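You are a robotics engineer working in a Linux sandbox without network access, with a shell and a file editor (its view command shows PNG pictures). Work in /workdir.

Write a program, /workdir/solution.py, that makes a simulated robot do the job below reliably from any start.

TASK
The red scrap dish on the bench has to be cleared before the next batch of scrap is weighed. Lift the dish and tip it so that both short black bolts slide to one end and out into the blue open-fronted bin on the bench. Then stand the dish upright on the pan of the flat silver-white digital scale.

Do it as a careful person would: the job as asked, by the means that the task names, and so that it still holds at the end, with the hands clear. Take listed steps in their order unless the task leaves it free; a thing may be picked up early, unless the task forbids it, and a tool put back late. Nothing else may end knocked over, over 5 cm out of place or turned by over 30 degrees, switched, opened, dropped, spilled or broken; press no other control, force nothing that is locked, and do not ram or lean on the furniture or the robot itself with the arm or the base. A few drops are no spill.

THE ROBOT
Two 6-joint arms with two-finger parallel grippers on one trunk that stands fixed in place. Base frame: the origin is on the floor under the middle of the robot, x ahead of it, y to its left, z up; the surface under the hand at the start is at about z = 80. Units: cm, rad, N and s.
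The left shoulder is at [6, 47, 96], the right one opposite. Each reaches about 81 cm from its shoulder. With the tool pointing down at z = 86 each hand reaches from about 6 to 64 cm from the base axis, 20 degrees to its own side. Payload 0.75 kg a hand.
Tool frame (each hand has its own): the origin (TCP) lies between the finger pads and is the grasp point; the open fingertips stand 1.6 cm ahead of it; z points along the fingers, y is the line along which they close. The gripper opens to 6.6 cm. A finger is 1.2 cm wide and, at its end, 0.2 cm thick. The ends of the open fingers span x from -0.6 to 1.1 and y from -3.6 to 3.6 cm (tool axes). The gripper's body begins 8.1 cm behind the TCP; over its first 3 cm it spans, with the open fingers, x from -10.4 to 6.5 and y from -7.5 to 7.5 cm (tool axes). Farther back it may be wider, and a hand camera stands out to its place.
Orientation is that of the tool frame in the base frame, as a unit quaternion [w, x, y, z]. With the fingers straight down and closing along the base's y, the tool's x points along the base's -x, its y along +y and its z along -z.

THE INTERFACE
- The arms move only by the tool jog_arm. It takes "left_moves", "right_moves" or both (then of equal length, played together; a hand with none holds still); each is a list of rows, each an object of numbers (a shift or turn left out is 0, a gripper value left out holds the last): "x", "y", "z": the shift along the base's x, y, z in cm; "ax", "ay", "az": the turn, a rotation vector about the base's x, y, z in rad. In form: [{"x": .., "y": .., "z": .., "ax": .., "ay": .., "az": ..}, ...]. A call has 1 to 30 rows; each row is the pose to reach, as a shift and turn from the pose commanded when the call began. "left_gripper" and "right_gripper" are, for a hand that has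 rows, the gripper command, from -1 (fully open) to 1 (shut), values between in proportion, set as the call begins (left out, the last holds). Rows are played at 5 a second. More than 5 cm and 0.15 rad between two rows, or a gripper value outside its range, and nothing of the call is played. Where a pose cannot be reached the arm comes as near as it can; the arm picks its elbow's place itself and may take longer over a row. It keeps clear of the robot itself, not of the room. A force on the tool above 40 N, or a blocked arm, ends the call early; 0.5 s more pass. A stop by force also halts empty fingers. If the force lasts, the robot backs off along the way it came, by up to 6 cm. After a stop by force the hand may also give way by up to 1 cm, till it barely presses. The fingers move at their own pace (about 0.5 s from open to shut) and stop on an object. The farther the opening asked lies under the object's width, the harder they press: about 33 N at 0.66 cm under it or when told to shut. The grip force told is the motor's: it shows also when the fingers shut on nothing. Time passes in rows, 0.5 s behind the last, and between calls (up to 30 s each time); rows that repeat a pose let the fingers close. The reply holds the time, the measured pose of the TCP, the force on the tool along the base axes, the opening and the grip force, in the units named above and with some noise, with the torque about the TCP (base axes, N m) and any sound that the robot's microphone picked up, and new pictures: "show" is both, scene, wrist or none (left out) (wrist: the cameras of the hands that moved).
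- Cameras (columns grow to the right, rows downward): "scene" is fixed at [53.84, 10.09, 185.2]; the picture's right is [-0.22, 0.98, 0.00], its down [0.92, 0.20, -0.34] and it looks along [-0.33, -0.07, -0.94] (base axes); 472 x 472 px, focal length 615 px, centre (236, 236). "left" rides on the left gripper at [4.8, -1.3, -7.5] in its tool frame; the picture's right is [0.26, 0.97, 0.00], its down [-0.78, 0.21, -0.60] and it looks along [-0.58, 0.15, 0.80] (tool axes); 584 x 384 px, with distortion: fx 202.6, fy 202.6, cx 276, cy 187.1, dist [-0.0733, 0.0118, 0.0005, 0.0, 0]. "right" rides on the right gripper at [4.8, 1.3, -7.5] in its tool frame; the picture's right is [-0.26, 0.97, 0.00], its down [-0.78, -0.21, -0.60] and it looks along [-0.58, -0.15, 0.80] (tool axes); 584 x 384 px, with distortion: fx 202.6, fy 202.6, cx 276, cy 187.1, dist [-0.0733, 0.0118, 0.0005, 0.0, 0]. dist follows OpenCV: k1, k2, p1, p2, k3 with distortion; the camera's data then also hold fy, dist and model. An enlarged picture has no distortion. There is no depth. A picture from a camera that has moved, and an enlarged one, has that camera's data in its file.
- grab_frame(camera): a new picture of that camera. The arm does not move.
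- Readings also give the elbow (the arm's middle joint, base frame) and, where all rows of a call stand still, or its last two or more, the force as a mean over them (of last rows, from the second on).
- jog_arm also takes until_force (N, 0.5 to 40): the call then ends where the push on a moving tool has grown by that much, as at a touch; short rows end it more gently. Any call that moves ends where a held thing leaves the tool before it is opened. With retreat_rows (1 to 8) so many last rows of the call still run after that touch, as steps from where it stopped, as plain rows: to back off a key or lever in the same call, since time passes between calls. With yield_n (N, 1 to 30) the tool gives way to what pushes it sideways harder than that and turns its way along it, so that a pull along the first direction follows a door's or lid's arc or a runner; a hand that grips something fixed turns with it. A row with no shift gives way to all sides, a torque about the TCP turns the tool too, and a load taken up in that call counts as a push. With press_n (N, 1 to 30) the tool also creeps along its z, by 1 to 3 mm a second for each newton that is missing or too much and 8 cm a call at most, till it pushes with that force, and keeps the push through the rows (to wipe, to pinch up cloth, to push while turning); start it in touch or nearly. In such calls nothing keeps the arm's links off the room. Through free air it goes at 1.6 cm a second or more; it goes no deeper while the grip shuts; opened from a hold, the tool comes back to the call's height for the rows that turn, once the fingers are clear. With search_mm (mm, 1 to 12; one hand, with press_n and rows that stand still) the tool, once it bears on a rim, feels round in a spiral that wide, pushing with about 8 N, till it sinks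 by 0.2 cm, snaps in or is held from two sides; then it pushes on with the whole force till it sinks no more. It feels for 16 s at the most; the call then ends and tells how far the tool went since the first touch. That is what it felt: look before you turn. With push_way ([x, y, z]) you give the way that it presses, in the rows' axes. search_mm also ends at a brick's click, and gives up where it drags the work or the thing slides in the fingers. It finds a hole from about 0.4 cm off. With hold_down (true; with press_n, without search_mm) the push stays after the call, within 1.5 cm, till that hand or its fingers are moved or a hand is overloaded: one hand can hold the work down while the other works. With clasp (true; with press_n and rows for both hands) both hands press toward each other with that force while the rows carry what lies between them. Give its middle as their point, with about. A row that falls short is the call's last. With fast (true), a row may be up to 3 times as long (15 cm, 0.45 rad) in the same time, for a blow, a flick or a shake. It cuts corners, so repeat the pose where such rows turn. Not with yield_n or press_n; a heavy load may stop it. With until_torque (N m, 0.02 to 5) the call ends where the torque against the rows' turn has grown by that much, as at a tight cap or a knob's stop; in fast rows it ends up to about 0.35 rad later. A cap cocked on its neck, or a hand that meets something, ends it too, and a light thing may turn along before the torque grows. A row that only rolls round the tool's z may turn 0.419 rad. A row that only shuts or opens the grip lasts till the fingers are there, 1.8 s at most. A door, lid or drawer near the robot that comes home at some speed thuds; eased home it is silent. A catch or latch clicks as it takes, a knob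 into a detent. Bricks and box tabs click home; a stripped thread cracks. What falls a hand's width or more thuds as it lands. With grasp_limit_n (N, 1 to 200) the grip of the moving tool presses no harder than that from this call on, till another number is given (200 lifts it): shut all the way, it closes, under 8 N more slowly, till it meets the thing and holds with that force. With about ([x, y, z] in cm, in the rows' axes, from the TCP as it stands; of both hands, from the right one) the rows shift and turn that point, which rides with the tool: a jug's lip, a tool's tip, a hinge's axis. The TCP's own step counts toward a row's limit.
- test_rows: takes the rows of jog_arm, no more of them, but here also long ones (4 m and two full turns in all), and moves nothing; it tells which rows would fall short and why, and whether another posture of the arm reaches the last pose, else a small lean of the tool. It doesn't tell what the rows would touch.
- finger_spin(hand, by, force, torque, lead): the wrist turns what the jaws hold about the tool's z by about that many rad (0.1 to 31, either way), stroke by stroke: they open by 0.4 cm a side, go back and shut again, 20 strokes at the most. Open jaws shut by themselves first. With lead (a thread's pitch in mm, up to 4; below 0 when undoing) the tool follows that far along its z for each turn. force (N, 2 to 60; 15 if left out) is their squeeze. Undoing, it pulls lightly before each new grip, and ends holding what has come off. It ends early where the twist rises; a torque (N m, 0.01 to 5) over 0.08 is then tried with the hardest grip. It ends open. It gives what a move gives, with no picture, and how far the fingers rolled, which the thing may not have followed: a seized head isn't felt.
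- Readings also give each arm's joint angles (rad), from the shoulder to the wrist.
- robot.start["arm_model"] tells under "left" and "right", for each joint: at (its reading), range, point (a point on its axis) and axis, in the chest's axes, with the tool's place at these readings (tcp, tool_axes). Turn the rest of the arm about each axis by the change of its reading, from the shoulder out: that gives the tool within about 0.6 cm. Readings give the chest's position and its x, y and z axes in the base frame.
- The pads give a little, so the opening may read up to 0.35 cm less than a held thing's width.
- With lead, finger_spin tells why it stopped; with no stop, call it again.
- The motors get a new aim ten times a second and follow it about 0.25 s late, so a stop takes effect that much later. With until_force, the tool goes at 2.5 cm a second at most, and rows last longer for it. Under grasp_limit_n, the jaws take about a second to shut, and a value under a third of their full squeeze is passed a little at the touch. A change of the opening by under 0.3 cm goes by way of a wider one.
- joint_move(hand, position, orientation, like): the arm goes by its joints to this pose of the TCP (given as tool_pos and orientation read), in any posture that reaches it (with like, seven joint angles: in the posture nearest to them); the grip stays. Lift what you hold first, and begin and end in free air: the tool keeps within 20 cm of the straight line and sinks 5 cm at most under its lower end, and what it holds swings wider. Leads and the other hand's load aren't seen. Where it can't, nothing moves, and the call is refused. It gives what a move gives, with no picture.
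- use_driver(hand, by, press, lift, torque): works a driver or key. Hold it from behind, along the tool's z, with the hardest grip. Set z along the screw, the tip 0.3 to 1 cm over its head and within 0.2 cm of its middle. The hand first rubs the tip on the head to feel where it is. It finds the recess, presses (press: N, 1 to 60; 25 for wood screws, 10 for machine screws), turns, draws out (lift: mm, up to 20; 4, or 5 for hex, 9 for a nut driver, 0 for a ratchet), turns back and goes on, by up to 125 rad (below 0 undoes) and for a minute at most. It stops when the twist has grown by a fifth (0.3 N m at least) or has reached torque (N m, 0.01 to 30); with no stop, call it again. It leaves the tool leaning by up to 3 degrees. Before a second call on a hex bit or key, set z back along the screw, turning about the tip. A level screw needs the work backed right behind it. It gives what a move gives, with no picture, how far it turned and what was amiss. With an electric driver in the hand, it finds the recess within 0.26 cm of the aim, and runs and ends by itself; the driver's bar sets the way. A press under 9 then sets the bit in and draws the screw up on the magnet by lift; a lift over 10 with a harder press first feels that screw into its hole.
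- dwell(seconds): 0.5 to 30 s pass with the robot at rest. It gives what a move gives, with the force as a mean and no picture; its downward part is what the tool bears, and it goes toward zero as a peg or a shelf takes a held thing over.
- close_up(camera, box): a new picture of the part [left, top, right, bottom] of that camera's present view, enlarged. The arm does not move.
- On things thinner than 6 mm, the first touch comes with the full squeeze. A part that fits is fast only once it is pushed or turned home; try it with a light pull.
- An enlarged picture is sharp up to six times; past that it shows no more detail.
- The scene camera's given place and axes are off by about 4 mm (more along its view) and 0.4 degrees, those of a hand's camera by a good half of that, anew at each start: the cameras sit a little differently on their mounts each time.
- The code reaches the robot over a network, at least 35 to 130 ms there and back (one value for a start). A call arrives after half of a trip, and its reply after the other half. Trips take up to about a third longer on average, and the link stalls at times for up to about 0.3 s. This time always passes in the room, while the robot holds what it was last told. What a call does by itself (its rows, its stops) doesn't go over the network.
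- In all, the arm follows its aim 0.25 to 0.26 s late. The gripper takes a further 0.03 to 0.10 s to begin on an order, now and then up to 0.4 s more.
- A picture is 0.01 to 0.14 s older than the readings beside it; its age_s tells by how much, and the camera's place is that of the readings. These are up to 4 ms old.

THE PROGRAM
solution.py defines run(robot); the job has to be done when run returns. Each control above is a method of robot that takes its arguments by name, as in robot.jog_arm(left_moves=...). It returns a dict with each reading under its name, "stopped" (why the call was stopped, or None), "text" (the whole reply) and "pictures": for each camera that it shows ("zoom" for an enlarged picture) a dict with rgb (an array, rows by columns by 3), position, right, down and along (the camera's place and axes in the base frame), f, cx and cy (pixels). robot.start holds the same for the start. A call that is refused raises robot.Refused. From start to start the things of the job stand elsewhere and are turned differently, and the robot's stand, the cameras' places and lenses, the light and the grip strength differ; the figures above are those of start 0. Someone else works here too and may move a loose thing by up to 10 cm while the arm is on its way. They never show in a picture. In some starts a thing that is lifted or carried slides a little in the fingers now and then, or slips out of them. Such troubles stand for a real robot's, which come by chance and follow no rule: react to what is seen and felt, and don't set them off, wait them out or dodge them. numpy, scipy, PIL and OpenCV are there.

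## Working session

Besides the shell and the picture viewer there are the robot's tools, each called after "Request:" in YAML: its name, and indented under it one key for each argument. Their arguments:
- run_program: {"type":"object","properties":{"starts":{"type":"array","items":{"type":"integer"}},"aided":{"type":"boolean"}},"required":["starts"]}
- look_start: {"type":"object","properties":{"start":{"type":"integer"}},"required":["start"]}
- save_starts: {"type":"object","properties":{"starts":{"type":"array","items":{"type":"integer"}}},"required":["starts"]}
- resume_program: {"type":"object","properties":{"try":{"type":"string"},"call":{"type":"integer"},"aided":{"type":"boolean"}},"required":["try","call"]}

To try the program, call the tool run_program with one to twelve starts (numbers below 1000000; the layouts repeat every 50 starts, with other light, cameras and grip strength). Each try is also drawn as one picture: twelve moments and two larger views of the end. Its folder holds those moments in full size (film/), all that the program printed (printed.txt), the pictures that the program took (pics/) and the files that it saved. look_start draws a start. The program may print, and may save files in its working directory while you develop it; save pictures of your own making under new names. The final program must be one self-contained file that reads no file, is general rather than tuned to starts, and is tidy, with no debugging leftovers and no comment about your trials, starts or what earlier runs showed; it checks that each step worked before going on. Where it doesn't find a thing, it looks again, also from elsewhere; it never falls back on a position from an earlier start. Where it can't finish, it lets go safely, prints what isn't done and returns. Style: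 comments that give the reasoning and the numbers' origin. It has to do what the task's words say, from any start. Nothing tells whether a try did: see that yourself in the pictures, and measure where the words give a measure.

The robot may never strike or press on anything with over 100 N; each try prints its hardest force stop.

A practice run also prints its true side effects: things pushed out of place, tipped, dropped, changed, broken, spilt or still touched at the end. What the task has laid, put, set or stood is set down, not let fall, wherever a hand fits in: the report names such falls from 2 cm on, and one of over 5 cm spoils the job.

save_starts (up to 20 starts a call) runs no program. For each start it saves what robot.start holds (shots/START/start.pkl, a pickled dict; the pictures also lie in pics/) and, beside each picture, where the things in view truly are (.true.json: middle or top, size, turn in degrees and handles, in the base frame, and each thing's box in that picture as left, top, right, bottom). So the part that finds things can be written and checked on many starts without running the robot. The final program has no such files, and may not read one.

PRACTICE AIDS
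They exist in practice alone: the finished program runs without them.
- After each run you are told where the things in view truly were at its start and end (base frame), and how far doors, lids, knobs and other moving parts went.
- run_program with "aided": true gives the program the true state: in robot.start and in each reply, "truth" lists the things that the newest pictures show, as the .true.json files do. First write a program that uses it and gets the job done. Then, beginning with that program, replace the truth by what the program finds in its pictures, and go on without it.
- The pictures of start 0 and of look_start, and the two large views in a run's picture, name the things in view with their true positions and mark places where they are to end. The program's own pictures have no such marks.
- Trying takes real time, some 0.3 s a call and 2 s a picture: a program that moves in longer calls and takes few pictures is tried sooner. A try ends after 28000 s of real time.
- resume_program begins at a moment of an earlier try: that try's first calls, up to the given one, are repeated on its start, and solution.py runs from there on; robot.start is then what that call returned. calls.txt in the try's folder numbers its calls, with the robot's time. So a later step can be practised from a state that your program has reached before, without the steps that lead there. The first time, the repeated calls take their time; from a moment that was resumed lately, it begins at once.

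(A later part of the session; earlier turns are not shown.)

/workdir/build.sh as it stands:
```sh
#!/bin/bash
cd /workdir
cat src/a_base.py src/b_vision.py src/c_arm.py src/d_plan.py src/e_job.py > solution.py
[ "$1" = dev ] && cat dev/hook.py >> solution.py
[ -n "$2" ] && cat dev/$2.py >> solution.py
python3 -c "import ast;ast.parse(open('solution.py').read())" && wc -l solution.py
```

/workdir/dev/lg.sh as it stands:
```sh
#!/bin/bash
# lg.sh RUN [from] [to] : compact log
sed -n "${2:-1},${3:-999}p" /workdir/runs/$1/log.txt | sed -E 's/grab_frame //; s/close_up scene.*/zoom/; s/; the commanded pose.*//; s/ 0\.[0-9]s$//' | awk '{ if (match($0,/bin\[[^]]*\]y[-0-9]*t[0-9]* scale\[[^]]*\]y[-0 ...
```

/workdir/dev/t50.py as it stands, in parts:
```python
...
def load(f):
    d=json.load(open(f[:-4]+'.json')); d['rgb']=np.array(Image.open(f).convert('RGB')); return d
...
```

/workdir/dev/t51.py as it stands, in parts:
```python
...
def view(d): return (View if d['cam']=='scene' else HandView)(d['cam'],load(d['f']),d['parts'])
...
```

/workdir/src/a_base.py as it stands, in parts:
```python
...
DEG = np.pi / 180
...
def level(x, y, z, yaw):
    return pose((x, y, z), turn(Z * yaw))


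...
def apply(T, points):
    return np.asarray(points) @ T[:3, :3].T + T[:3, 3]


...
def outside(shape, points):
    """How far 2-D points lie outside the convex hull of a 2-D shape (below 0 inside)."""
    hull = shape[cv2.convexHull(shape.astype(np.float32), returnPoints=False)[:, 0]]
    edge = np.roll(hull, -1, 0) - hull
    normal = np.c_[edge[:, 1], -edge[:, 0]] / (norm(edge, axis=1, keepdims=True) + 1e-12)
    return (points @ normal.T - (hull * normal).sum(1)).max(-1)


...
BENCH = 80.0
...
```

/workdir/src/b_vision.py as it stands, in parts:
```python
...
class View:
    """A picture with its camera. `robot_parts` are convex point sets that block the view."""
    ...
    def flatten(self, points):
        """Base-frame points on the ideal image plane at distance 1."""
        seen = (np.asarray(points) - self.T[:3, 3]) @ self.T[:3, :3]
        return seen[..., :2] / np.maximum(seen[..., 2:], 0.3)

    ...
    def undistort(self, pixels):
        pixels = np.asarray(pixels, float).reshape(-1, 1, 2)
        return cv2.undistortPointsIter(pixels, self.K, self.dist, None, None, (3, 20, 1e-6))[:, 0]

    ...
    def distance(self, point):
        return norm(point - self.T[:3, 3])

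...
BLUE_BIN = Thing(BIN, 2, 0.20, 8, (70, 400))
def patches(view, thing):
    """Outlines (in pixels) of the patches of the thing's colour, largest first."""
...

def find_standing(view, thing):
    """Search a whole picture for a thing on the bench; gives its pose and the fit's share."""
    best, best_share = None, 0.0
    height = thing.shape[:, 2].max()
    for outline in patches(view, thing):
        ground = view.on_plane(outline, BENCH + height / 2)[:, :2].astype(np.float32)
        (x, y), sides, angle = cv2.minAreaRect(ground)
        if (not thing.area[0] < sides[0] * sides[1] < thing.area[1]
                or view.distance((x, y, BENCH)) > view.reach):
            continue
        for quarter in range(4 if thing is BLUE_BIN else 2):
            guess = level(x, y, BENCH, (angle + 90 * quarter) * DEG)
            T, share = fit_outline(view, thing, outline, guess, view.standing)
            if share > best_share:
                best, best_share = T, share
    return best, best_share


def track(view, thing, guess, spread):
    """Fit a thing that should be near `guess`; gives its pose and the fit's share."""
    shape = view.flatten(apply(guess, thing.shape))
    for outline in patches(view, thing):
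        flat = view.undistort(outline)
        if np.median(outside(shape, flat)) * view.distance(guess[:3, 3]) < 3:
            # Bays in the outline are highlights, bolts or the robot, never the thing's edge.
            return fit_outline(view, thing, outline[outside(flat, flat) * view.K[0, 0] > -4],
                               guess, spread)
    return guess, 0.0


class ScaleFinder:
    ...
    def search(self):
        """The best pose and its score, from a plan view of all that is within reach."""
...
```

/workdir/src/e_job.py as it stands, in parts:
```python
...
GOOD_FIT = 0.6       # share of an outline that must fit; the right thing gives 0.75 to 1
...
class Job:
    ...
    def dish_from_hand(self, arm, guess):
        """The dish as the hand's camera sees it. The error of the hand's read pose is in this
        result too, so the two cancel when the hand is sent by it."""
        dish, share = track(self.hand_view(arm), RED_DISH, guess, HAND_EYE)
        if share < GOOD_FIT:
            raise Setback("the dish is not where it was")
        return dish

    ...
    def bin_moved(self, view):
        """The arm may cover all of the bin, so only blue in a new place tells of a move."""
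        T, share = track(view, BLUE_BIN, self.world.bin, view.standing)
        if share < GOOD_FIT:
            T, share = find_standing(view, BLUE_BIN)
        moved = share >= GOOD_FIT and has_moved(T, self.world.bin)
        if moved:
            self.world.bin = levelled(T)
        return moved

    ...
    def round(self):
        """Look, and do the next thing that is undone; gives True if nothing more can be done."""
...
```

```bash
cd /workdir; W=190 dev/lg.sh 049_start1 41 125
```

```text
 18 l 10 t 29.8 [39.7,7.0,92.53] F [-19.5,14.9,-3.3] q [0.49,1.66,1.22] w 0.22 24.2  
 19 l 19 t 34.2 [35.08,4.24,94.76] F [0.1,3.2,2.2] q [-0.9,1.6,1.91] w 0.22 23.8  
LIP tilt 85 85 true [-31.1,-5.8,8.4] read [-30.9,-5.7,8.2] aim [-31.0,-6.0,8.3] axis [0.84,0.54,0.01] bolts [[-32.6,-9.3,10.5],[-31.4,-8.4,9.8]]
 20 l 18 t 38.4 [31.42,2.26,93.2] F [-2.0,20.5,4.6] q [-1.45,1.94,2.05] w 0.22 24.2  
LIP tilt 125 125 true [-30.9,-5.9,7.6] read [-30.6,-5.9,7.5] aim [-31.0,-6.0,7.8] axis [0.84,0.54,0.02] bolts [[-38.0,-5.6,0.7],[-18.8,-3.0,0.9]]
 21 l 23 t 43.8 [39.83,7.08,94.2] F [-20.6,15.5,-3.3] q [0.49,1.72,1.24] w 0.22 24.5  
 22 left dish[40.6,3.2,93.2]y-148t4 bin[31.8,31.8,83.7]y87t0 scale[36.0,-22.0,80.9]y-90t0 b[[34.5,-3.5,80.7],[27.5,6.6,80.9]]
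 = track dish [40.4,3.3,91.7]y30t2 1.00
 = measure_hold [1.5,3.6,2.4] lean -31 roll -0 twist 0
 23 scene dish[40.6,3.2,93.3]y-148t4 
 = track bin [32.2,32.2,80.0]y87t0 1.00
 = bin_moved False
 24 l 19 t 48.8 [34.08,25.08,93.2] F [11.9,-13.4,-2.9] q [-0.32,1.62,-0.67] w 0.22 24.3  
> tip left
 25 left dish[30.3,26.6,92.8]y94t3 
 = track dish [30.4,26.4,90.9]y-89t2 1.00
 = measure_hold [1.3,3.6,2.5] lean -31 roll -0 twist 0
 26 scene dish[30.3,26.6,92.8]y94t3 
 = track bin [32.1,32.2,80.0]y87t0 1.00
 = bin_moved False
 27 zoom
 = track dish [30.8,26.9,94.4]y-86t1 1.00
 = true_offset [0.1,0.6,3.4] seen in bin [-0.3,1.6,17.4]
 28 l 16 t 53.1 [34.21,28.67,96.3] F [12.4,-4.1,-3.2] q [0.78,1.1,-1.76] w 0.22 24.1  
LIP tilt 70 69 true [-0.1,1.7,10.6] read [-0.4,1.3,10.6] aim [-0.6,1.2,10.9] axis [0.04,-1.0,-0.03] bolts [[-35.1,-4.5,0.7],[-25.4,3.0,0.9]]
 29 left dish[30.2,28.6,94.8]y102t69 
 = track dish [30.5,26.7,94.3]y-87t69 1.00
 = measure_hold [1.3,3.7,2.6] lean -30 roll -1 twist 0
 30 scene dish[30.2,28.6,94.9]y102t69 
 = track bin [32.1,32.2,80.0]y87t0 0.00
 = find_standing bin None 0.00
 = bin_moved False
 31 zoom
 = track dish [30.5,27.5,94.4]y-79t68 0.98
 = true_offset [-0.2,0.8,0.2] seen in bin [-0.2,1.9,10.9]
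 32 l 10 t 56.4 [34.55,29.98,95.85] F [1.2,-1.6,4.7] q [1.13,1.26,-2.22] w 0.22 24.2  
LIP tilt 90 90 true [-1.1,1.2,9.5] read [-1.4,0.8,9.6] aim [-1.6,0.8,9.1] axis [0.04,-1.0,-0.0] bolts [[-35.1,-4.5,0.7],[-25.4,3.0,0.9]]
 33 scene dish[30.5,29.3,94.5]y175t90 
 = track bin [32.1,32.2,80.0]y87t0 0.00
 = find_standing bin [34.4,33.7,80.0]y-1t0 0.90
 = bin_moved True
 34 l 18 t 60.9 [34.02,25.09,95.6] F [-8.6,12.1,-3.1] q [-0.32,1.65,-0.69] w 0.22 24.4  
 35 left dish[30.2,26.6,95.1]y94t1 
 = track dish [30.4,26.3,93.2]y-90t1 1.00
 = measure_hold [1.3,3.6,2.3] lean -30 roll -1 twist 1
 = bolts_in_dish []
 36 scene dish[30.2,26.6,95.1]y94t1 
 = track bin [31.7,29.9,80.0]y-7t0 0.27
 = find_standing bin [32.1,32.2,80.0]y87t0 1.00
 = bin_moved True
 37 l 2 t 63.3 [34.16,25.03,94.51] F [0.8,-2.2,5.5] q [-0.31,1.63,-0.69] w 0.22 23.9  
> tip left
 38 left dish[30.3,26.6,94.0]y93t1 
 = track dish [30.5,26.3,92.2]y-90t1 1.00
 = measure_hold [1.3,3.7,2.3] lean -30 roll -2 twist 1
 39 scene dish[30.3,26.6,94.0]y93t1 
 = track bin [32.1,32.2,80.0]y87t0 1.00
 = bin_moved False
 40 zoom
 = track dish [30.8,26.8,93.6]y-87t4 1.00
 = true_offset [-0.0,0.6,1.1] seen in bin [-0.3,1.7,16.2]
 41 l 16 t 67.7 [34.2,28.72,96.33] F [9.4,-4.0,-2.5] q [0.78,1.13,-1.78] w 0.22 23.9  
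LIP tilt 70 70 true [-0.1,1.8,10.8] read [-0.3,1.4,10.7] aim [-0.6,1.1,10.9] axis [0.04,-1.0,-0.03] bolts [[-35.1,-4.5,0.7],[-25.4,3.0,0.9]]
 42 left dish[30.1,28.7,95.0]y104t70 
 = track dish [30.4,26.9,94.4]y-86t70 1.00
 = measure_hold [1.2,3.7,2.5] lean -30 roll -1 twist 0
 43 scene dish[30.1,28.7,95.0]y104t70 
 = track bin [32.1,32.2,80.0]y87t0 0.00
 = find_standing bin None 0.00
 = bin_moved False
 44 zoom
 = track dish [30.5,27.5,94.4]y-77t69 0.96
 = true_offset [-0.2,0.7,0.1] seen in bin [-0.2,1.9,10.8]
 45 l 10 t 70.9 [34.64,30.05,95.77] F [1.4,-1.7,4.7] q [1.13,1.27,-2.23] w 0.22 24.3  
LIP tilt 90 90 true [-0.9,1.1,9.5] read [-1.3,0.8,9.5] aim [-1.5,0.7,9.1] axis [0.04,-1.0,-0.0] bolts [[-35.1,-4.5,0.7],[-25.4,3.0,0.9]]
 46 scene dish[30.6,29.4,94.5]y-179t90 
 = track bin [32.1,32.2,80.0]y87t0 0.00
 = find_standing bin [34.4,33.7,80.0]y-1t0 0.90
 = bin_moved True
 47 l 17 t 75.4 [33.91,25.34,95.54] F [-8.5,11.1,-3.8] q [-0.3,1.65,-0.71] w 0.22 24.2  
 48 left dish[30.1,26.9,95.1]y94t1 
 = track dish [30.2,26.6,93.3]y-90t1 1.00
 = measure_hold [1.3,3.6,2.4] lean -30 roll -2 twist 0
 = bolts_in_dish []
 49 scene dish[30.1,26.9,95.1]y94t1 
```

```bash
cd /workdir; W=190 dev/lg.sh 049_start55 262 284; W=190 dev/lg.sh 049_start56 228 276
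```

```text
 = find_scale [35.8,-27.8,80.0]y-89t0
 = scale_moved False
 = bolts_on_bench 
 = note_strays []
 153 l 5 t 198.7 [34.37,-1.65,81.42] F [2.6,-3.3,6.4] q [0.59,0.96,1.65] w 2.43 0.7  
 154 left dish[30.1,-2.3,81.5]y-115t0 bin[38.0,24.8,83.7]y-98t0 scale[36.0,-27.0,80.9]y-90t0 b[[27.3,-2.3,81.1],[29.6,-3.5,81.1]]
 = track dish [30.0,-1.3,78.7]y61t1 1.00
 155 l 5 t 200.6 [34.38,-1.71,81.41] F [3.4,-2.9,6.7] q [0.6,0.96,1.64] w 0.21 20.9  
 156 l 5 t 202.2 [33.84,-1.03,82.73] F [-1.6,1.7,-8.8] q [0.56,1.03,1.69] w 0.21 20.6  
 157 left dish[29.5,-1.7,83.0]y-115t4  b[[29.3,-1.2,82.7],[31.0,-4.1,82.4]]
 = track dish [29.3,-0.6,80.3]y60t6 1.00
 = measure_hold [2.0,-3.9,2.7] lean -32 roll -2 twist 0
 = take [1.5,-3.8,2.6] lean -30 roll -0 twist 0 1.2s
 158 scene dish[29.5,-1.7,83.0]y-115t4  b[[29.2,-1.2,82.7],[31.0,-4.1,82.4]]
 = track bin [37.7,23.6,80.0]y-98t0 0.94
 = bin_moved False
 159 l 28 t 209.0 [33.74,16.62,93.31] F [12.2,-17.7,-1.6] q [-0.33,1.78,-0.74] w 0.21 21.5  
> tip left
 160 left dish[37.2,18.0,91.3]y85t12  b[[39.8,19.8,90.3],[38.4,21.7,90.2]]
 = track dish [37.6,18.0,89.2]y-100t12 0.99
 = measure_hold [2.8,-3.7,3.5] lean -45 roll -4 twist -0
!!! the dish has slid too far to be tipped
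 161 l 1 t 209.9 [33.66,16.74,94.27] F [0.1,0.5,-8.7] q [-0.33,1.81,-0.75] w 0.21 20.6  
 = bin_moved False
 = find_scale [35.8,-22.2,80.0]y-91t0
 = scale_moved False
 = bolts_on_bench 
 = note_strays []
 119 l 5 t 173.4 [26.68,2.88,83.08] F [3.2,-3.6,6.5] q [0.42,0.65,2.3] w 2.43 0.0  
 120 left dish[30.3,0.9,81.5]y-94t0 bin[34.7,22.4,83.7]y-100t0 scale[36.0,-22.0,80.9]y-90t0 b[[30.6,1.2,81.1]]
 = track dish [30.6,1.4,80.4]y90t4 1.00
 121 l 5 t 175.5 [26.7,2.89,83.02] F [2.6,-1.8,6.7] q [0.42,0.64,2.3] w 0.19 33.0  
 122 l 5 t 177.2 [26.25,3.61,84.94] F [-2.0,1.4,-9.5] q [0.37,0.74,2.37] w 0.2 32.7  
 123 left dish[29.6,1.8,82.8]y-94t5  b[[32.2,1.7,82.2]]
 = track dish [29.7,2.3,81.6]y90t7 1.00
 = measure_hold [1.4,3.7,2.9] lean -23 roll -1 twist 1
 = take [1.5,3.8,2.6] lean -20 roll -0 twist 0 1.2s
 124 scene dish[29.6,1.8,82.8]y-94t5  b[[32.3,1.7,82.2]]
 = track bin [34.5,22.1,80.0]y-101t0 0.92
 = bin_moved False
 125 l 30 t 184.7 [40.12,14.85,93.01] F [19.8,-21.2,1.0] q [-0.23,1.82,-0.73] w 0.19 33.3  
> tip left
 126 left dish[36.5,16.0,90.5]y89t2  b[[34.0,16.1,90.1]]
 = track dish [36.2,16.0,89.2]y-89t5 1.00
 = measure_hold [1.5,3.7,3.9] lean -29 roll -1 twist 1
!!! the dish has slid too far to be tipped
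 127 l 1 t 185.8 [40.0,14.98,93.86] F [-2.7,3.4,-10.5] q [-0.24,1.85,-0.74] w 0.19 32.8  
> round
 128 l 3 t 187.1 [40.17,14.7,97.37] F [-6.7,8.5,-8.8] q [-0.24,1.95,-0.77] w 0.19 33.2  
 129 left dish[36.4,15.9,94.9]y89t2  b[[34.0,16.0,94.5]]
 = track dish [36.2,15.9,93.6]y-89t4 0.99
 = measure_hold [1.5,3.9,3.8] lean -29 roll -2 twist 1
 130 scene dish[36.4,15.9,94.9]y89t2 
 = track bin [35.1,22.2,80.0]y-103t0 0.00
 = find_standing bin None 0.00
 = bin_moved False
 = find_scale [35.8,-22.2,80.0]y-91t0
 = scale_moved False
 = bolts_on_bench 
 = note_strays []
> stand left
 131 scene dish[36.4,15.9,94.9]y89t2  b[[34.0,16.0,94.6]]
 = track bin [35.1,22.2,80.0]y-103t0 0.00
 = find_standing bin None 0.00
 = bin_moved False
 = find_scale [35.8,-22.2,80.0]y-91t0
 = scale_moved False
 = bolts_on_bench 
 = note_strays []
 132 l 30 t 194.6 [30.38,10.87,95.93] F [-10.7,9.6,-3.2] q [0.5,1.04,1.74] w 0.0 24.1 stopped in row 26 (left hand): the held thing left the tool
!!! the left arm stopped: stopped in row 26 (left hand): the held thing left the tool
> round
```

```bash
cd /workdir; ls runs/049_start1/pics | grep scene.png | head -14 | tr '\n' ' '; grep -n grab_frame runs/049_start1/calls.txt | head -24 | tr '\n' ' '; python3 - <<'E'
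import glob
from PIL import Image
fs=sorted(glob.glob('runs/049_start1/pics/*_scene.png'))[6:14]
W=Image.new('RGB',(472*4,472*2))
for i,f in enumerate(fs): W.paste(Image.open(f).convert('RGB'),(472*(i%4),472*(i//4)))
W.resize((1416,708)).save('dev/m.png'); print(fs)
E
```

```text
000_scene.png 004_scene.png 006_scene.png 014_scene.png 024_scene.png 026_scene.png 030_scene.png 033_scene.png 036_scene.png 038_scene.png 041_scene.png 042_scene.png 045_scene.png 048_scene.png 3:3 6.8 s grab_frame 5:5 10.5 s grab_frame 7:7 18.6 s grab_frame 9:9 20.0 s grab_frame 11:11 21.1 s grab_frame 12:12 21.3 s grab_frame 14:14 23.3 s grab_frame 17:17 26.9 s grab_frame 20:20 34.2 s grab_frame 22:22 38.5 s grab_frame 24:24 43.9 s grab_frame 25:25 44.0 s grab_frame 27:27 48.9 s grab_frame 28:28 49.1 s grab_frame 31:31 53.2 s grab_frame 32:32 53.3 s grab_frame 33:33 53.5 s grab_frame 36:36 56.4 s grab_frame 37:37 56.5 s grab_frame 39:39 61.0 s grab_frame 40:40 61.3 s grab_frame 42:42 63.4 s grab_frame 43:43 63.5 s grab_frame 46:46 67.7 s grab_frame ['runs/049_start1/pics/030_scene.png', 'runs/049_start1/pics/033_scene.png', 'runs/049_start1/pics/036_scene.png', 'runs/049_start1/pics/038_scene.png', 'runs/049_start1/pics/041_scene.png', 'runs/049_start1/pics/042_scene.png', 'runs/049_start1/pics/045_scene.png', 'runs/049_start1/pics/048_scene.png']
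```

View /workdir/dev/m.png

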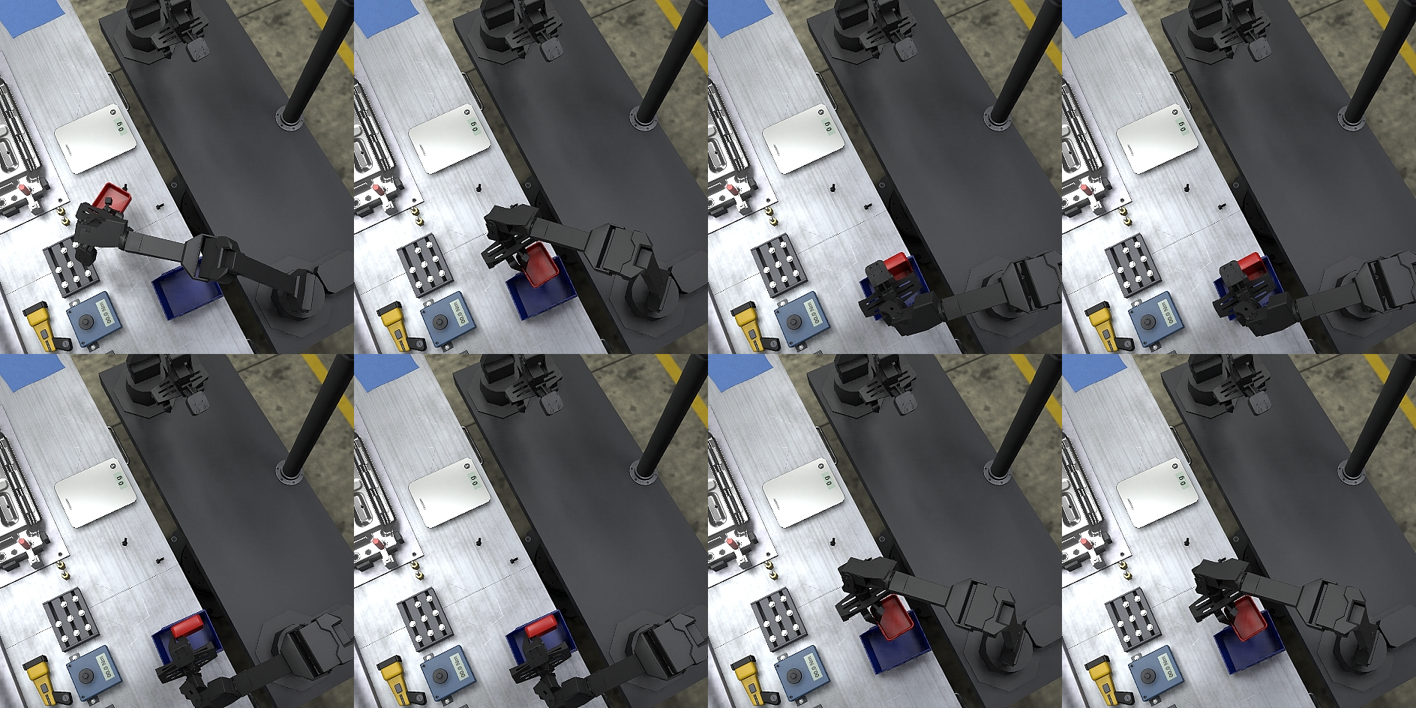

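```bash
cd /workdir; python3 - <<'E'
import glob,re
import numpy as np
tot=0
for f in sorted(glob.glob('runs/0[2-4]*/log.txt')):
    L=open(f).read().split('\n'); first=None; cur=None; out=[]
    for i,l in enumerate(L):
        m=re.search(r'bin\[([-\d.]+), ([-\d.]+), [\d.]+\]y([-\d]+)',l)
        if m:
            cur=tuple(map(float,m.groups())); first=first or cur
        if 'bin_moved True' in l:
            real=first and np.hypot(cur[0]-first[0],cur[1]-first[1])>1
            out.append(('real' if real else 'FALSE' if first else '?', i+1, 'search' if 'find_standing' in L[i-1] else 'track', re.sub(r'.*bin ','',L[i-1])[:32], cur))
    tot+=1
    if out: print(f[5:-8],out[:2])
print(tot)
E
```

```text
026_start74 [('real', 186, 'search', '[34.5, -0.5, 80.0]y-173t0 0.77 0', (34.1, -1.0, -172.0))]
030_start74 [('FALSE', 9, 'track', '[38.3, 13.9, 80.0]y173t0 0.68 0.', (38.3, 13.2, 171.0))]
035_start303 [('FALSE', 58, 'search', '[36.8, -75.5, 80.0]y-89t0 0.81 0', (38.8, 20.0, 61.0)), ('FALSE', 241, 'search', '[36.8, -75.5, 80.0]y-88t0 0.86 0', (38.8, 20.0, 61.0))]
049_start1 [('FALSE', 81, 'search', '[34.4, 33.7, 80.0]y-1t0 0.90 0.2', (31.8, 31.8, 87.0)), ('FALSE', 90, 'search', '[32.1, 32.2, 80.0]y87t0 1.00 0.4', (31.8, 31.8, 87.0))]
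57
```

```bash
cd /workdir; python3 - <<'E'
def edit(p,*pairs):
    s=open(p).read()
    for old,new in pairs:
        assert s.count(old)==1,(old,s.count(old))
        s=s.replace(old,new)
    open(p,'w').write(s)
edit('src/b_vision.py',
('''def find_standing(view, thing):
    """Search a whole picture for a thing on the bench; gives its pose and the fit's share."""
''','''def beyond(view, thing, T, outline):
    """How far (cm) the points of an outline lie outside the silhouette of the thing at T."""
    shape = view.flatten(apply(T, thing.shape))
    return outside(shape, view.undistort(outline)) * view.distance(T[:3, 3])


def find_standing(view, thing, other_than=None):
    """Search a whole picture for a thing on the bench; gives its pose and the fit's share.

    Patches that the thing would account for at the pose `other_than` are passed over.
    """
'''),
('''                or view.distance((x, y, BENCH)) > view.reach):
''','''                or view.distance((x, y, BENCH)) > view.reach
                or other_than is not None and beyond(view, thing, other_than, outline).max() < 1):
'''),
('''    shape = view.flatten(apply(guess, thing.shape))
    for outline in patches(view, thing):
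        flat = view.undistort(outline)
        if np.median(outside(shape, flat)) * view.distance(guess[:3, 3]) < 3:
            # Bays in the outline are highlights, bolts or the robot, never the thing's edge.
''','''    for outline in patches(view, thing):
        if np.median(beyond(view, thing, guess, outline)) < 3:
            # Bays in the outline are highlights, bolts or the robot, never the thing's edge.
            flat = view.undistort(outline)
'''))
edit('src/e_job.py',
('''        """The arm may cover all of the bin, so only blue in a new place tells of a move."""
''','''        """What the arm leaves of the bin may fit many poses, or none. So unless the bin can be
        followed from where it stood, only blue in a new place tells of a move."""
'''),
('''        if share < GOOD_FIT:
            T, share = find_standing(view, BLUE_BIN)
        moved''','''        if share < GOOD_FIT:
            T, share = find_standing(view, BLUE_BIN, other_than=self.world.bin)
        moved'''))
E
./build.sh dev; cat > dev/t55.py <<'E'
import sys;sys.path.insert(0,'dev')
from t50 import *
old=level(32.1,32.2,80,87*DEG)
for n in ('036','041','042','045'):
    v=View('scene',load(f'runs/049_start1/pics/{n}_scene.png'),[])
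    print(n,[round(beyond(v,BLUE_BIN,old,o).max(),2) for o in patches(v,BLUE_BIN)], find_standing(v,BLUE_BIN,old)[1])
E
python3 dev/t55.py; grep -l "reject bin" runs/*/printed.txt | head -3
```

```text
1613 solution.py
036 [np.float64(0.3), np.float64(0.24)] 0.0
041 [np.float64(0.3), np.float64(0.24)] 0.0
042 [np.float64(0.3), np.float64(0.24)] 0.0
045 [np.float64(0.3)] 0.0
runs/003_start0/printed.txt
runs/027_start74/printed.txt
runs/038_start34/printed.txt
```

```bash
cd /workdir
cp -r src dev/src_v3
```

```text
(no output)
```

Request:
run_program:
  starts: [74,34,1,124,134,51]
  aided: true

```text
start 74: the program ran to its end; ended at 187 s after 135 calls; force stops 0; side effects: none; picture: runs/050_start74/film.png
truly, at the start (base frame, cm): scrap dish middle [35.0, -5.0, 81.5], turned -90.0 degrees; reject bin middle [36.1, 12.7, 83.7], turned -178.0 degrees; short reject bolt middle [35.0, -3.5, 81.6], turned -90.0 degrees; short reject bolt middle [35.0, -6.5, 81.6], turned -90.0 degrees; digital scale pan top [37.8, -27.0, 81.8], turned -90.0 degrees; digital scale middle [36.0, -27.0, 80.9], turned -90.0 degrees; digital scale tare button middle [27.4, -32.5, 81.9], slid to -0.0 (shut 0.0, open 0.2); left nest clamp middle [60.5, -16.9, 88.2], turned to 0.0 degrees (shut 0.0, open 100.0); flange bolt middle [54.5, 6.0, 82.6], turned -67.0 degrees; flange bolt middle [54.5, 10.5, 82.6], turned -90.0 degrees; alignment pin middle [54.5, -10.0, 82.7], turned -70.0 degrees; flange bolt middle [54.5, 1.5, 82.6], turned -44.0 degrees; alignment pin middle [54.5, -6.5, 82.7], turned -90.0 degrees; flange bolt middle [58.0, 6.0, 82.6], turned 2.0 degrees; flange bolt middle [58.0, 10.5, 82.6], turned -21.0 degrees; direction switch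 middle [61.4, 34.0, 107.5], slid to 0.0 (shut 0.0, open 1.2)
truly, at the end (base frame, cm): scrap dish middle [37.8, -26.7, 83.3], turned -51.0 degrees; reject bin middle [36.1, 12.7, 83.7], turned -178.0 degrees; short reject bolt middle [31.8, 12.2, 81.2], turned -38.0 degrees; short reject bolt middle [37.2, 11.6, 81.2], turned -83.0 degrees; digital scale pan top [37.8, -27.0, 81.8], turned -90.0 degrees; digital scale tare button middle [27.4, -32.5, 81.9], slid to -0.0 (shut 0.0, open 0.2); digital scale middle [36.0, -27.0, 80.9], turned -90.0 degrees
truly, parts that move: digital scale tare button slides from 0 (shut) to 2 (open) mm: -0 at the start, -0 to -0 on the way, -0 at the end; left nest clamp turns from 0 (shut) to 100 (open) degrees: 0 at the start, 0 to 0 on the way, 0 at the end; direction switch slides from 0 (shut) to 12 (open) mm: 0 at the start, 0 to 0 on the way, 0 at the end; right bench drawer slides from 0 (shut) to 330 (open) mm: 0 at the start, 0 to 0 on the way, 0 at the end
Done: both bolts are in the bin and the dish stands on the scale.

start 34: the program ran to its end; ended at 208 s after 187 calls; force stops 0; side effects: none; picture: runs/050_start34/film.png
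truly, at the start (base frame, cm): scrap dish middle [35.0, 5.0, 81.5], turned -90.0 degrees; reject bin middle [34.6, 19.0, 83.7], turned -89.0 degrees; short reject bolt middle [35.0, 6.5, 81.6], turned -90.0 degrees; short reject bolt middle [35.0, 3.5, 81.6], turned -90.0 degrees; digital scale pan top [37.8, -17.0, 81.8], turned -90.0 degrees; digital scale tare button middle [27.4, -22.5, 81.9], slid to -0.0 (shut 0.0, open 0.2); digital scale middle [36.0, -17.0, 80.9], turned -90.0 degrees; flange bolt middle [54.5, 11.5, 82.6], turned -44.0 degrees; flange bolt middle [54.5, 16.0, 82.6], turned -67.0 degrees; flange bolt middle [54.5, 20.5, 82.6], turned -90.0 degrees; left nest clamp middle [60.5, -6.9, 88.2], turned to 0.0 degrees (shut 0.0, open 100.0); alignment pin middle [54.5, 3.5, 82.7], turned -90.0 degrees; flange bolt middle [58.0, 11.5, 82.6], turned 25.0 degrees; alignment pin middle [54.5, 0.0, 82.7], turned -70.0 degrees; flange bolt middle [58.0, 16.0, 82.6], turned 2.0 degrees; flange bolt middle [58.0, 20.5, 82.6], turned -21.0 degrees
truly, at the end (base frame, cm): scrap dish middle [37.4, -16.9, 83.3], turned -97.0 degrees; reject bin middle [34.6, 19.0, 83.7], turned -89.0 degrees; short reject bolt middle [41.5, 19.6, 81.3], turned -21.0 degrees; short reject bolt middle [37.5, 17.9, 81.4], turned -10.0 degrees; digital scale pan top [37.8, -17.0, 81.8], turned -90.0 degrees; digital scale tare button middle [27.4, -22.5, 81.9], slid to -0.0 (shut 0.0, open 0.2); digital scale middle [36.0, -17.0, 80.9], turned -90.0 degrees
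truly, parts that move: digital scale tare button slides from 0 (shut) to 2 (open) mm: -0 at the start, -0 to -0 on the way, -0 at the end; left nest clamp turns from 0 (shut) to 100 (open) degrees: 0 at the start, 0 to 0 on the way, 0 at the end; test bolt turns from 0 (shut) to 790 (open) degrees: 0 at the start, 0 to 0 on the way, 0 at the end; right bench drawer slides from 0 (shut) to 330 (open) mm: 0 at the start, 0 to 0 on the way, 0 at the end
Setback: the hand could not be lined up with the dish.
Setback: the hand could not be lined up with the dish.
Setback: the hand could not be lined up with the dish.
Setback: the right arm stopped: stopped in row 11 (right hand): the held thing left the tool; the commanded pose is now the measured one.
Done: both bolts are in the bin and the dish stands on the scale.

start 1: the program ran to its end; ended at 128 s after 104 calls; force stops 0; side effects: none; picture: runs/050_start1/film.png
truly, at the start (base frame, cm): scrap dish middle [35.0, 0.0, 81.5], turned -90.0 degrees; reject bin middle [31.8, 31.8, 83.7], turned 87.0 degrees; short reject bolt middle [35.0, 1.5, 81.6], turned -90.0 degrees; short reject bolt middle [35.0, -1.5, 81.6], turned -90.0 degrees; digital scale pan top [37.8, -22.0, 81.8], turned -90.0 degrees; digital scale middle [36.0, -22.0, 80.9], turned -90.0 degrees; digital scale tare button middle [27.4, -27.5, 81.9], slid to -0.0 (shut 0.0, open 0.2); direction switch middle [61.4, 39.0, 107.5], slid to 0.0 (shut 0.0, open 1.2); flange bolt middle [54.5, 15.5, 82.6], turned -90.0 degrees; battery pack middle [62.0, 42.0, 111.9], turned -90.0 degrees; flange bolt middle [54.5, 11.0, 82.6], turned -67.0 degrees; flange bolt middle [54.5, 6.5, 82.6], turned -44.0 degrees; flange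 bolt middle [58.0, 15.5, 82.6], turned -21.0 degrees; alignment pin middle [54.5, -5.0, 82.7], turned -70.0 degrees; left nest clamp middle [60.5, -11.9, 88.2], turned to 0.0 degrees (shut 0.0, open 100.0); test bolt middle [60.0, 27.5, 85.6], turned to 0.0 degrees (shut 0.0, open 790.0)
truly, at the end (base frame, cm): scrap dish middle [37.9, -22.1, 83.3], turned -89.0 degrees; reject bin middle [31.8, 31.8, 83.7], turned 87.0 degrees; short reject bolt middle [26.0, 36.2, 81.2], turned -87.0 degrees; short reject bolt middle [30.4, 28.5, 81.2], turned -130.0 degrees; digital scale pan top [37.8, -22.0, 81.8], turned -90.0 degrees; digital scale tare button middle [27.4, -27.5, 81.9], slid to -0.0 (shut 0.0, open 0.2); digital scale middle [36.0, -22.0, 80.9], turned -90.0 degrees
truly, parts that move: digital scale tare button slides from 0 (shut) to 2 (open) mm: -0 at the start, -0 to -0 on the way, -0 at the end; direction switch slides from 0 (shut) to 12 (open) mm: 0 at the start, 0 to 0 on the way, 0 at the end; left nest clamp turns from 0 (shut) to 100 (open) degrees: 0 at the start, 0 to 0 on the way, 0 at the end; test bolt turns from 0 (shut) to 790 (open) degrees: 0 at the start, 0 to 0 on the way, 0 at the end; left bench drawer slides from 0 (shut) to 330 (open) mm: 0 at the start, 0 to 0 on the way, 0 at the end; right bench drawer slides from 0 (shut) to 330 (open) mm: 0 at the start, 0 to 0 on the way, 0 at the end
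Done: both bolts are in the bin and the dish stands on the scale.

start 124: the program ran to its end; ended at 328 s after 244 calls; force stops 0; side effects: none; picture: runs/050_start124/film.png
truly, at the start (base frame, cm): scrap dish middle [35.0, -5.0, 81.5], turned -90.0 degrees; reject bin middle [36.1, 12.7, 83.7], turned -178.0 degrees; short reject bolt middle [35.0, -3.5, 81.6], turned -90.0 degrees; short reject bolt middle [35.0, -6.5, 81.6], turned -90.0 degrees; digital scale pan top [37.8, -27.0, 81.8], turned -90.0 degrees; digital scale middle [36.0, -27.0, 80.9], turned -90.0 degrees; digital scale tare button middle [27.4, -32.5, 81.9], slid to -0.0 (shut 0.0, open 0.2); left nest clamp middle [60.5, -16.9, 88.2], turned to 0.0 degrees (shut 0.0, open 100.0); alignment pin middle [54.5, -10.0, 82.7], turned -70.0 degrees; flange bolt middle [54.5, 10.5, 82.6], turned -90.0 degrees; flange bolt middle [54.5, 6.0, 82.6], turned -67.0 degrees; alignment pin middle [54.5, -6.5, 82.7], turned -90.0 degrees; flange bolt middle [54.5, 1.5, 82.6], turned -44.0 degrees; flange bolt middle [58.0, 10.5, 82.6], turned -21.0 degrees; flange bolt middle [58.0, 6.0, 82.6], turned 2.0 degrees; flange bolt middle [58.0, 1.5, 82.6], turned 25.0 degrees
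truly, at the end (base frame, cm): scrap dish middle [37.3, -27.0, 83.3], turned 127.0 degrees; reject bin middle [36.1, 12.7, 83.7], turned -178.0 degrees; short reject bolt middle [34.8, 7.4, 81.2], turned -72.0 degrees; short reject bolt middle [36.7, 14.5, 81.2], turned 52.0 degrees; digital scale pan top [37.8, -27.0, 81.8], turned -90.0 degrees; digital scale tare button middle [27.4, -32.5, 81.9], slid to -0.0 (shut 0.0, open 0.2); digital scale middle [36.0, -27.0, 80.9], turned -90.0 degrees
truly, parts that move: digital scale tare button slides from 0 (shut) to 2 (open) mm: -0 at the start, -0 to -0 on the way, -0 at the end; left nest clamp turns from 0 (shut) to 100 (open) degrees: 0 at the start, 0 to 0 on the way, 0 at the end; test bolt turns from 0 (shut) to 790 (open) degrees: 0 at the start, 0 to 0 on the way, 0 at the end; right bench drawer slides from 0 (shut) to 330 (open) mm: 0 at the start, 0 to 0 on the way, 0 at the end
Setback: the dish has slid too far to be tipped.
Setback: the left arm stopped: stopped in row 9 (left hand): the held thing left the tool; the commanded pose is now the measured one.
Setback: no place for the dish is within reach.
Done: both bolts are in the bin and the dish stands on the scale.

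start 134: the program ran to its end; ended at 268 s after 228 calls; force stops 0; side effects: none; picture: runs/050_start134/film.png
truly, at the start (base frame, cm): scrap dish middle [35.0, 5.0, 81.5], turned -90.0 degrees; reject bin middle [34.6, 19.0, 83.7], turned -89.0 degrees; short reject bolt middle [35.0, 6.5, 81.6], turned -90.0 degrees; short reject bolt middle [35.0, 3.5, 81.6], turned -90.0 degrees; digital scale pan top [37.8, -17.0, 81.8], turned -90.0 degrees; digital scale tare button middle [27.4, -22.5, 81.9], slid to -0.0 (shut 0.0, open 0.2); digital scale middle [36.0, -17.0, 80.9], turned -90.0 degrees; flange bolt middle [54.5, 16.0, 82.6], turned -67.0 degrees; flange bolt middle [54.5, 20.5, 82.6], turned -90.0 degrees; flange bolt middle [54.5, 11.5, 82.6], turned -44.0 degrees; flange bolt middle [58.0, 16.0, 82.6], turned 2.0 degrees; flange bolt middle [58.0, 20.5, 82.6], turned -21.0 degrees; flange bolt middle [58.0, 11.5, 82.6], turned 25.0 degrees; bolt tray middle [58.0, 16.0, 81.8], turned -90.0 degrees; left nest clamp middle [60.5, -6.9, 88.2], turned to 0.0 degrees (shut 0.0, open 100.0); alignment pin middle [54.5, 3.5, 82.7], turned -90.0 degrees
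truly, at the end (base frame, cm): scrap dish middle [37.7, -17.2, 83.3], turned -6.0 degrees; reject bin middle [34.6, 18.9, 83.7], turned -89.0 degrees; short reject bolt middle [38.3, 14.6, 81.7], turned -21.0 degrees; short reject bolt middle [41.0, 17.6, 81.4], turned -159.0 degrees; digital scale pan top [37.8, -17.0, 81.8], turned -90.0 degrees; digital scale tare button middle [27.4, -22.5, 81.9], slid to -0.0 (shut 0.0, open 0.2); digital scale middle [36.0, -17.0, 80.9], turned -90.0 degrees
truly, parts that move: digital scale tare button slides from 0 (shut) to 2 (open) mm: -0 at the start, -0 to -0 on the way, -0 at the end; left nest clamp turns from 0 (shut) to 100 (open) degrees: 0 at the start, 0 to 0 on the way, 0 at the end; test bolt turns from 0 (shut) to 790 (open) degrees: 0 at the start, 0 to 0 on the way, 0 at the end; right bench drawer slides from 0 (shut) to 330 (open) mm: 0 at the start, 0 to 0 on the way, 0 at the end
Setback: the right arm stopped: stopped in row 1 (right hand): the held thing left the tool; the commanded pose is now the measured one.
Setback: no place for the dish is within reach.
Done: both bolts are in the bin and the dish stands on the scale.

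start 51: the program ran to its end; ended at 127 s after 100 calls; force stops 0; side effects: none; picture: runs/050_start51/film.png
truly, at the start (base frame, cm): scrap dish middle [35.0, 0.0, 81.5], turned -90.0 degrees; reject bin middle [31.8, 31.8, 83.7], turned 87.0 degrees; short reject bolt middle [35.0, 1.5, 81.6], turned -90.0 degrees; short reject bolt middle [35.0, -1.5, 81.6], turned -90.0 degrees; digital scale pan top [37.8, -22.0, 81.8], turned -90.0 degrees; digital scale middle [36.0, -22.0, 80.9], turned -90.0 degrees; digital scale tare button middle [27.4, -27.5, 81.9], slid to -0.0 (shut 0.0, open 0.2); flange bolt middle [54.5, 11.0, 82.6], turned -67.0 degrees; flange bolt middle [54.5, 15.5, 82.6], turned -90.0 degrees; alignment pin middle [54.5, -5.0, 82.7], turned -70.0 degrees; left nest clamp middle [60.5, -11.9, 88.2], turned to 0.0 degrees (shut 0.0, open 100.0); flange bolt middle [54.5, 6.5, 82.6], turned -44.0 degrees; alignment pin middle [54.5, -1.5, 82.7], turned -90.0 degrees; flange bolt middle [58.0, 11.0, 82.6], turned 2.0 degrees; flange bolt middle [58.0, 15.5, 82.6], turned -21.0 degrees; flange bolt middle [58.0, 6.5, 82.6], turned 25.0 degrees
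truly, at the end (base frame, cm): scrap dish middle [37.7, -22.1, 83.3], turned -88.0 degrees; reject bin middle [31.8, 31.9, 83.7], turned 87.0 degrees; short reject bolt middle [28.2, 34.6, 81.2], turned 103.0 degrees; short reject bolt middle [33.8, 29.6, 81.2], turned -101.0 degrees; digital scale pan top [37.8, -22.0, 81.8], turned -90.0 degrees; digital scale tare button middle [27.4, -27.5, 81.9], slid to -0.0 (shut 0.0, open 0.2); digital scale middle [36.0, -22.0, 80.9], turned -90.0 degrees
truly, parts that move: digital scale tare button slides from 0 (shut) to 2 (open) mm: -0 at the start, -0 to -0 on the way, -0 at the end; left nest clamp turns from 0 (shut) to 100 (open) degrees: 0 at the start, 0 to 0 on the way, 0 at the end; test bolt turns from 0 (shut) to 790 (open) degrees: 0 at the start, 0 to 0 on the way, 0 at the end; right bench drawer slides from 0 (shut) to 330 (open) mm: 0 at the start, 0 to 0 on the way, 0 at the end
Done: both bolts are in the bin and the dish stands on the scale.
```

```bash
cd /workdir; W=150 dev/lg.sh 050_start34 14 40; grep -n '!!!' runs/050_start{34,124,134}/log.txt | cut -c1-110
```

```text
> take left
 6 l 14 t 20.7 [31.7,4.4,90.82] F [-12.3,22.8,-4.0] q [-0.14,1.8,-0.5] w 2.36 0.0  
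 7 left dish[35.0,5.0,81.5]y-90t0 bin[34.6,19.0,83.7]y-89t0 scale[36.0,-17.0,80.9]y-90t0 b[[35.0,6.5,81.6],[35.0,3.5,81.6]]
 = track dish [35.4,4.8,80.2]y93t3 1.00
 8 l 3 t 22.1 [31.64,3.17,87.38] F [-11.1,23.8,-0.7] q [-0.18,1.8,-0.42] w 2.36 0.2  
 9 left dish[35.0,5.0,81.5]y-90t0 
 = track dish [35.2,4.8,80.2]y93t4 1.00
 10 l 2 t 23.4 [31.08,2.98,84.61] F [10.7,-21.8,-0.7] q [-0.19,1.7,-0.37] w 2.36 0.0  
 11 left dish[35.0,5.0,81.5]y-90t0 
 = track dish [35.1,4.7,80.2]y93t4 0.99
 12 scene dish[35.0,5.0,81.5]y-90t0 
 = track bin [35.5,19.5,80.0]y-89t0 1.00
 = bin_moved False
 = find_scale [36.3,-16.3,80.0]y-90t0
 = scale_moved False
 = bolts_on_bench 
 = note_strays []
 13 l 3 t 25.4 [31.09,2.94,83.43] F [5.8,-11.6,2.2] q [-0.2,1.65,-0.36] w 2.36 0.1  
 14 l 2 t 26.4 [31.01,2.99,82.94] F [-9.2,21.8,0.8] q [-0.2,1.64,-0.36] w 2.36 0.0  
 15 l 1 t 27.2 [30.93,2.92,82.53] F [-11.4,23.5,0.2] q [-0.19,1.66,-0.36] w 2.36 0.0  
 16 left dish[35.0,5.0,81.5]y-90t0 
 = track dish [35.0,4.8,80.3]y93t4 0.85
 17 l 5 t 29.3 [30.98,2.91,82.54] F [-9.9,20.3,1.9] q [-0.19,1.66,-0.36] w 0.19 32.8  
 18 l 5 t 30.9 [30.83,3.2,84.59] F [-2.1,3.7,-7.8] q [-0.19,1.76,-0.38] w 0.19 32.8  
 19 left dish[34.8,5.3,83.6]y-90t2  b[[34.8,6.8,83.8],[34.8,3.8,83.7]]
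 = track dish [34.7,5.2,82.3]y91t6 1.00
 = measure_hold [-1.9,3.7,2.7] lean 24 roll 4 twist 1
runs/050_start34/log.txt:166:!!! the hand could not be lined up with the dish
runs/050_start34/log.txt:202:!!! the hand could not be lined up with the dish
runs/050_start34/log.txt:238:!!! the hand could not be lined up with the dish
runs/050_start34/log.txt:287:!!! the right arm stopped: stopped in row 11 (right hand): the held thing left th
runs/050_start124/log.txt:133:!!! the dish has slid too far to be tipped
runs/050_start124/log.txt:314:!!! the left arm stopped: stopped in row 9 (left hand): the held thing left the 
runs/050_start124/log.txt:402:!!! no place for the dish is within reach
runs/050_start134/log.txt:264:!!! the right arm stopped: stopped in row 1 (right hand): the held thing left th
runs/050_start134/log.txt:360:!!! no place for the dish is within reach
```

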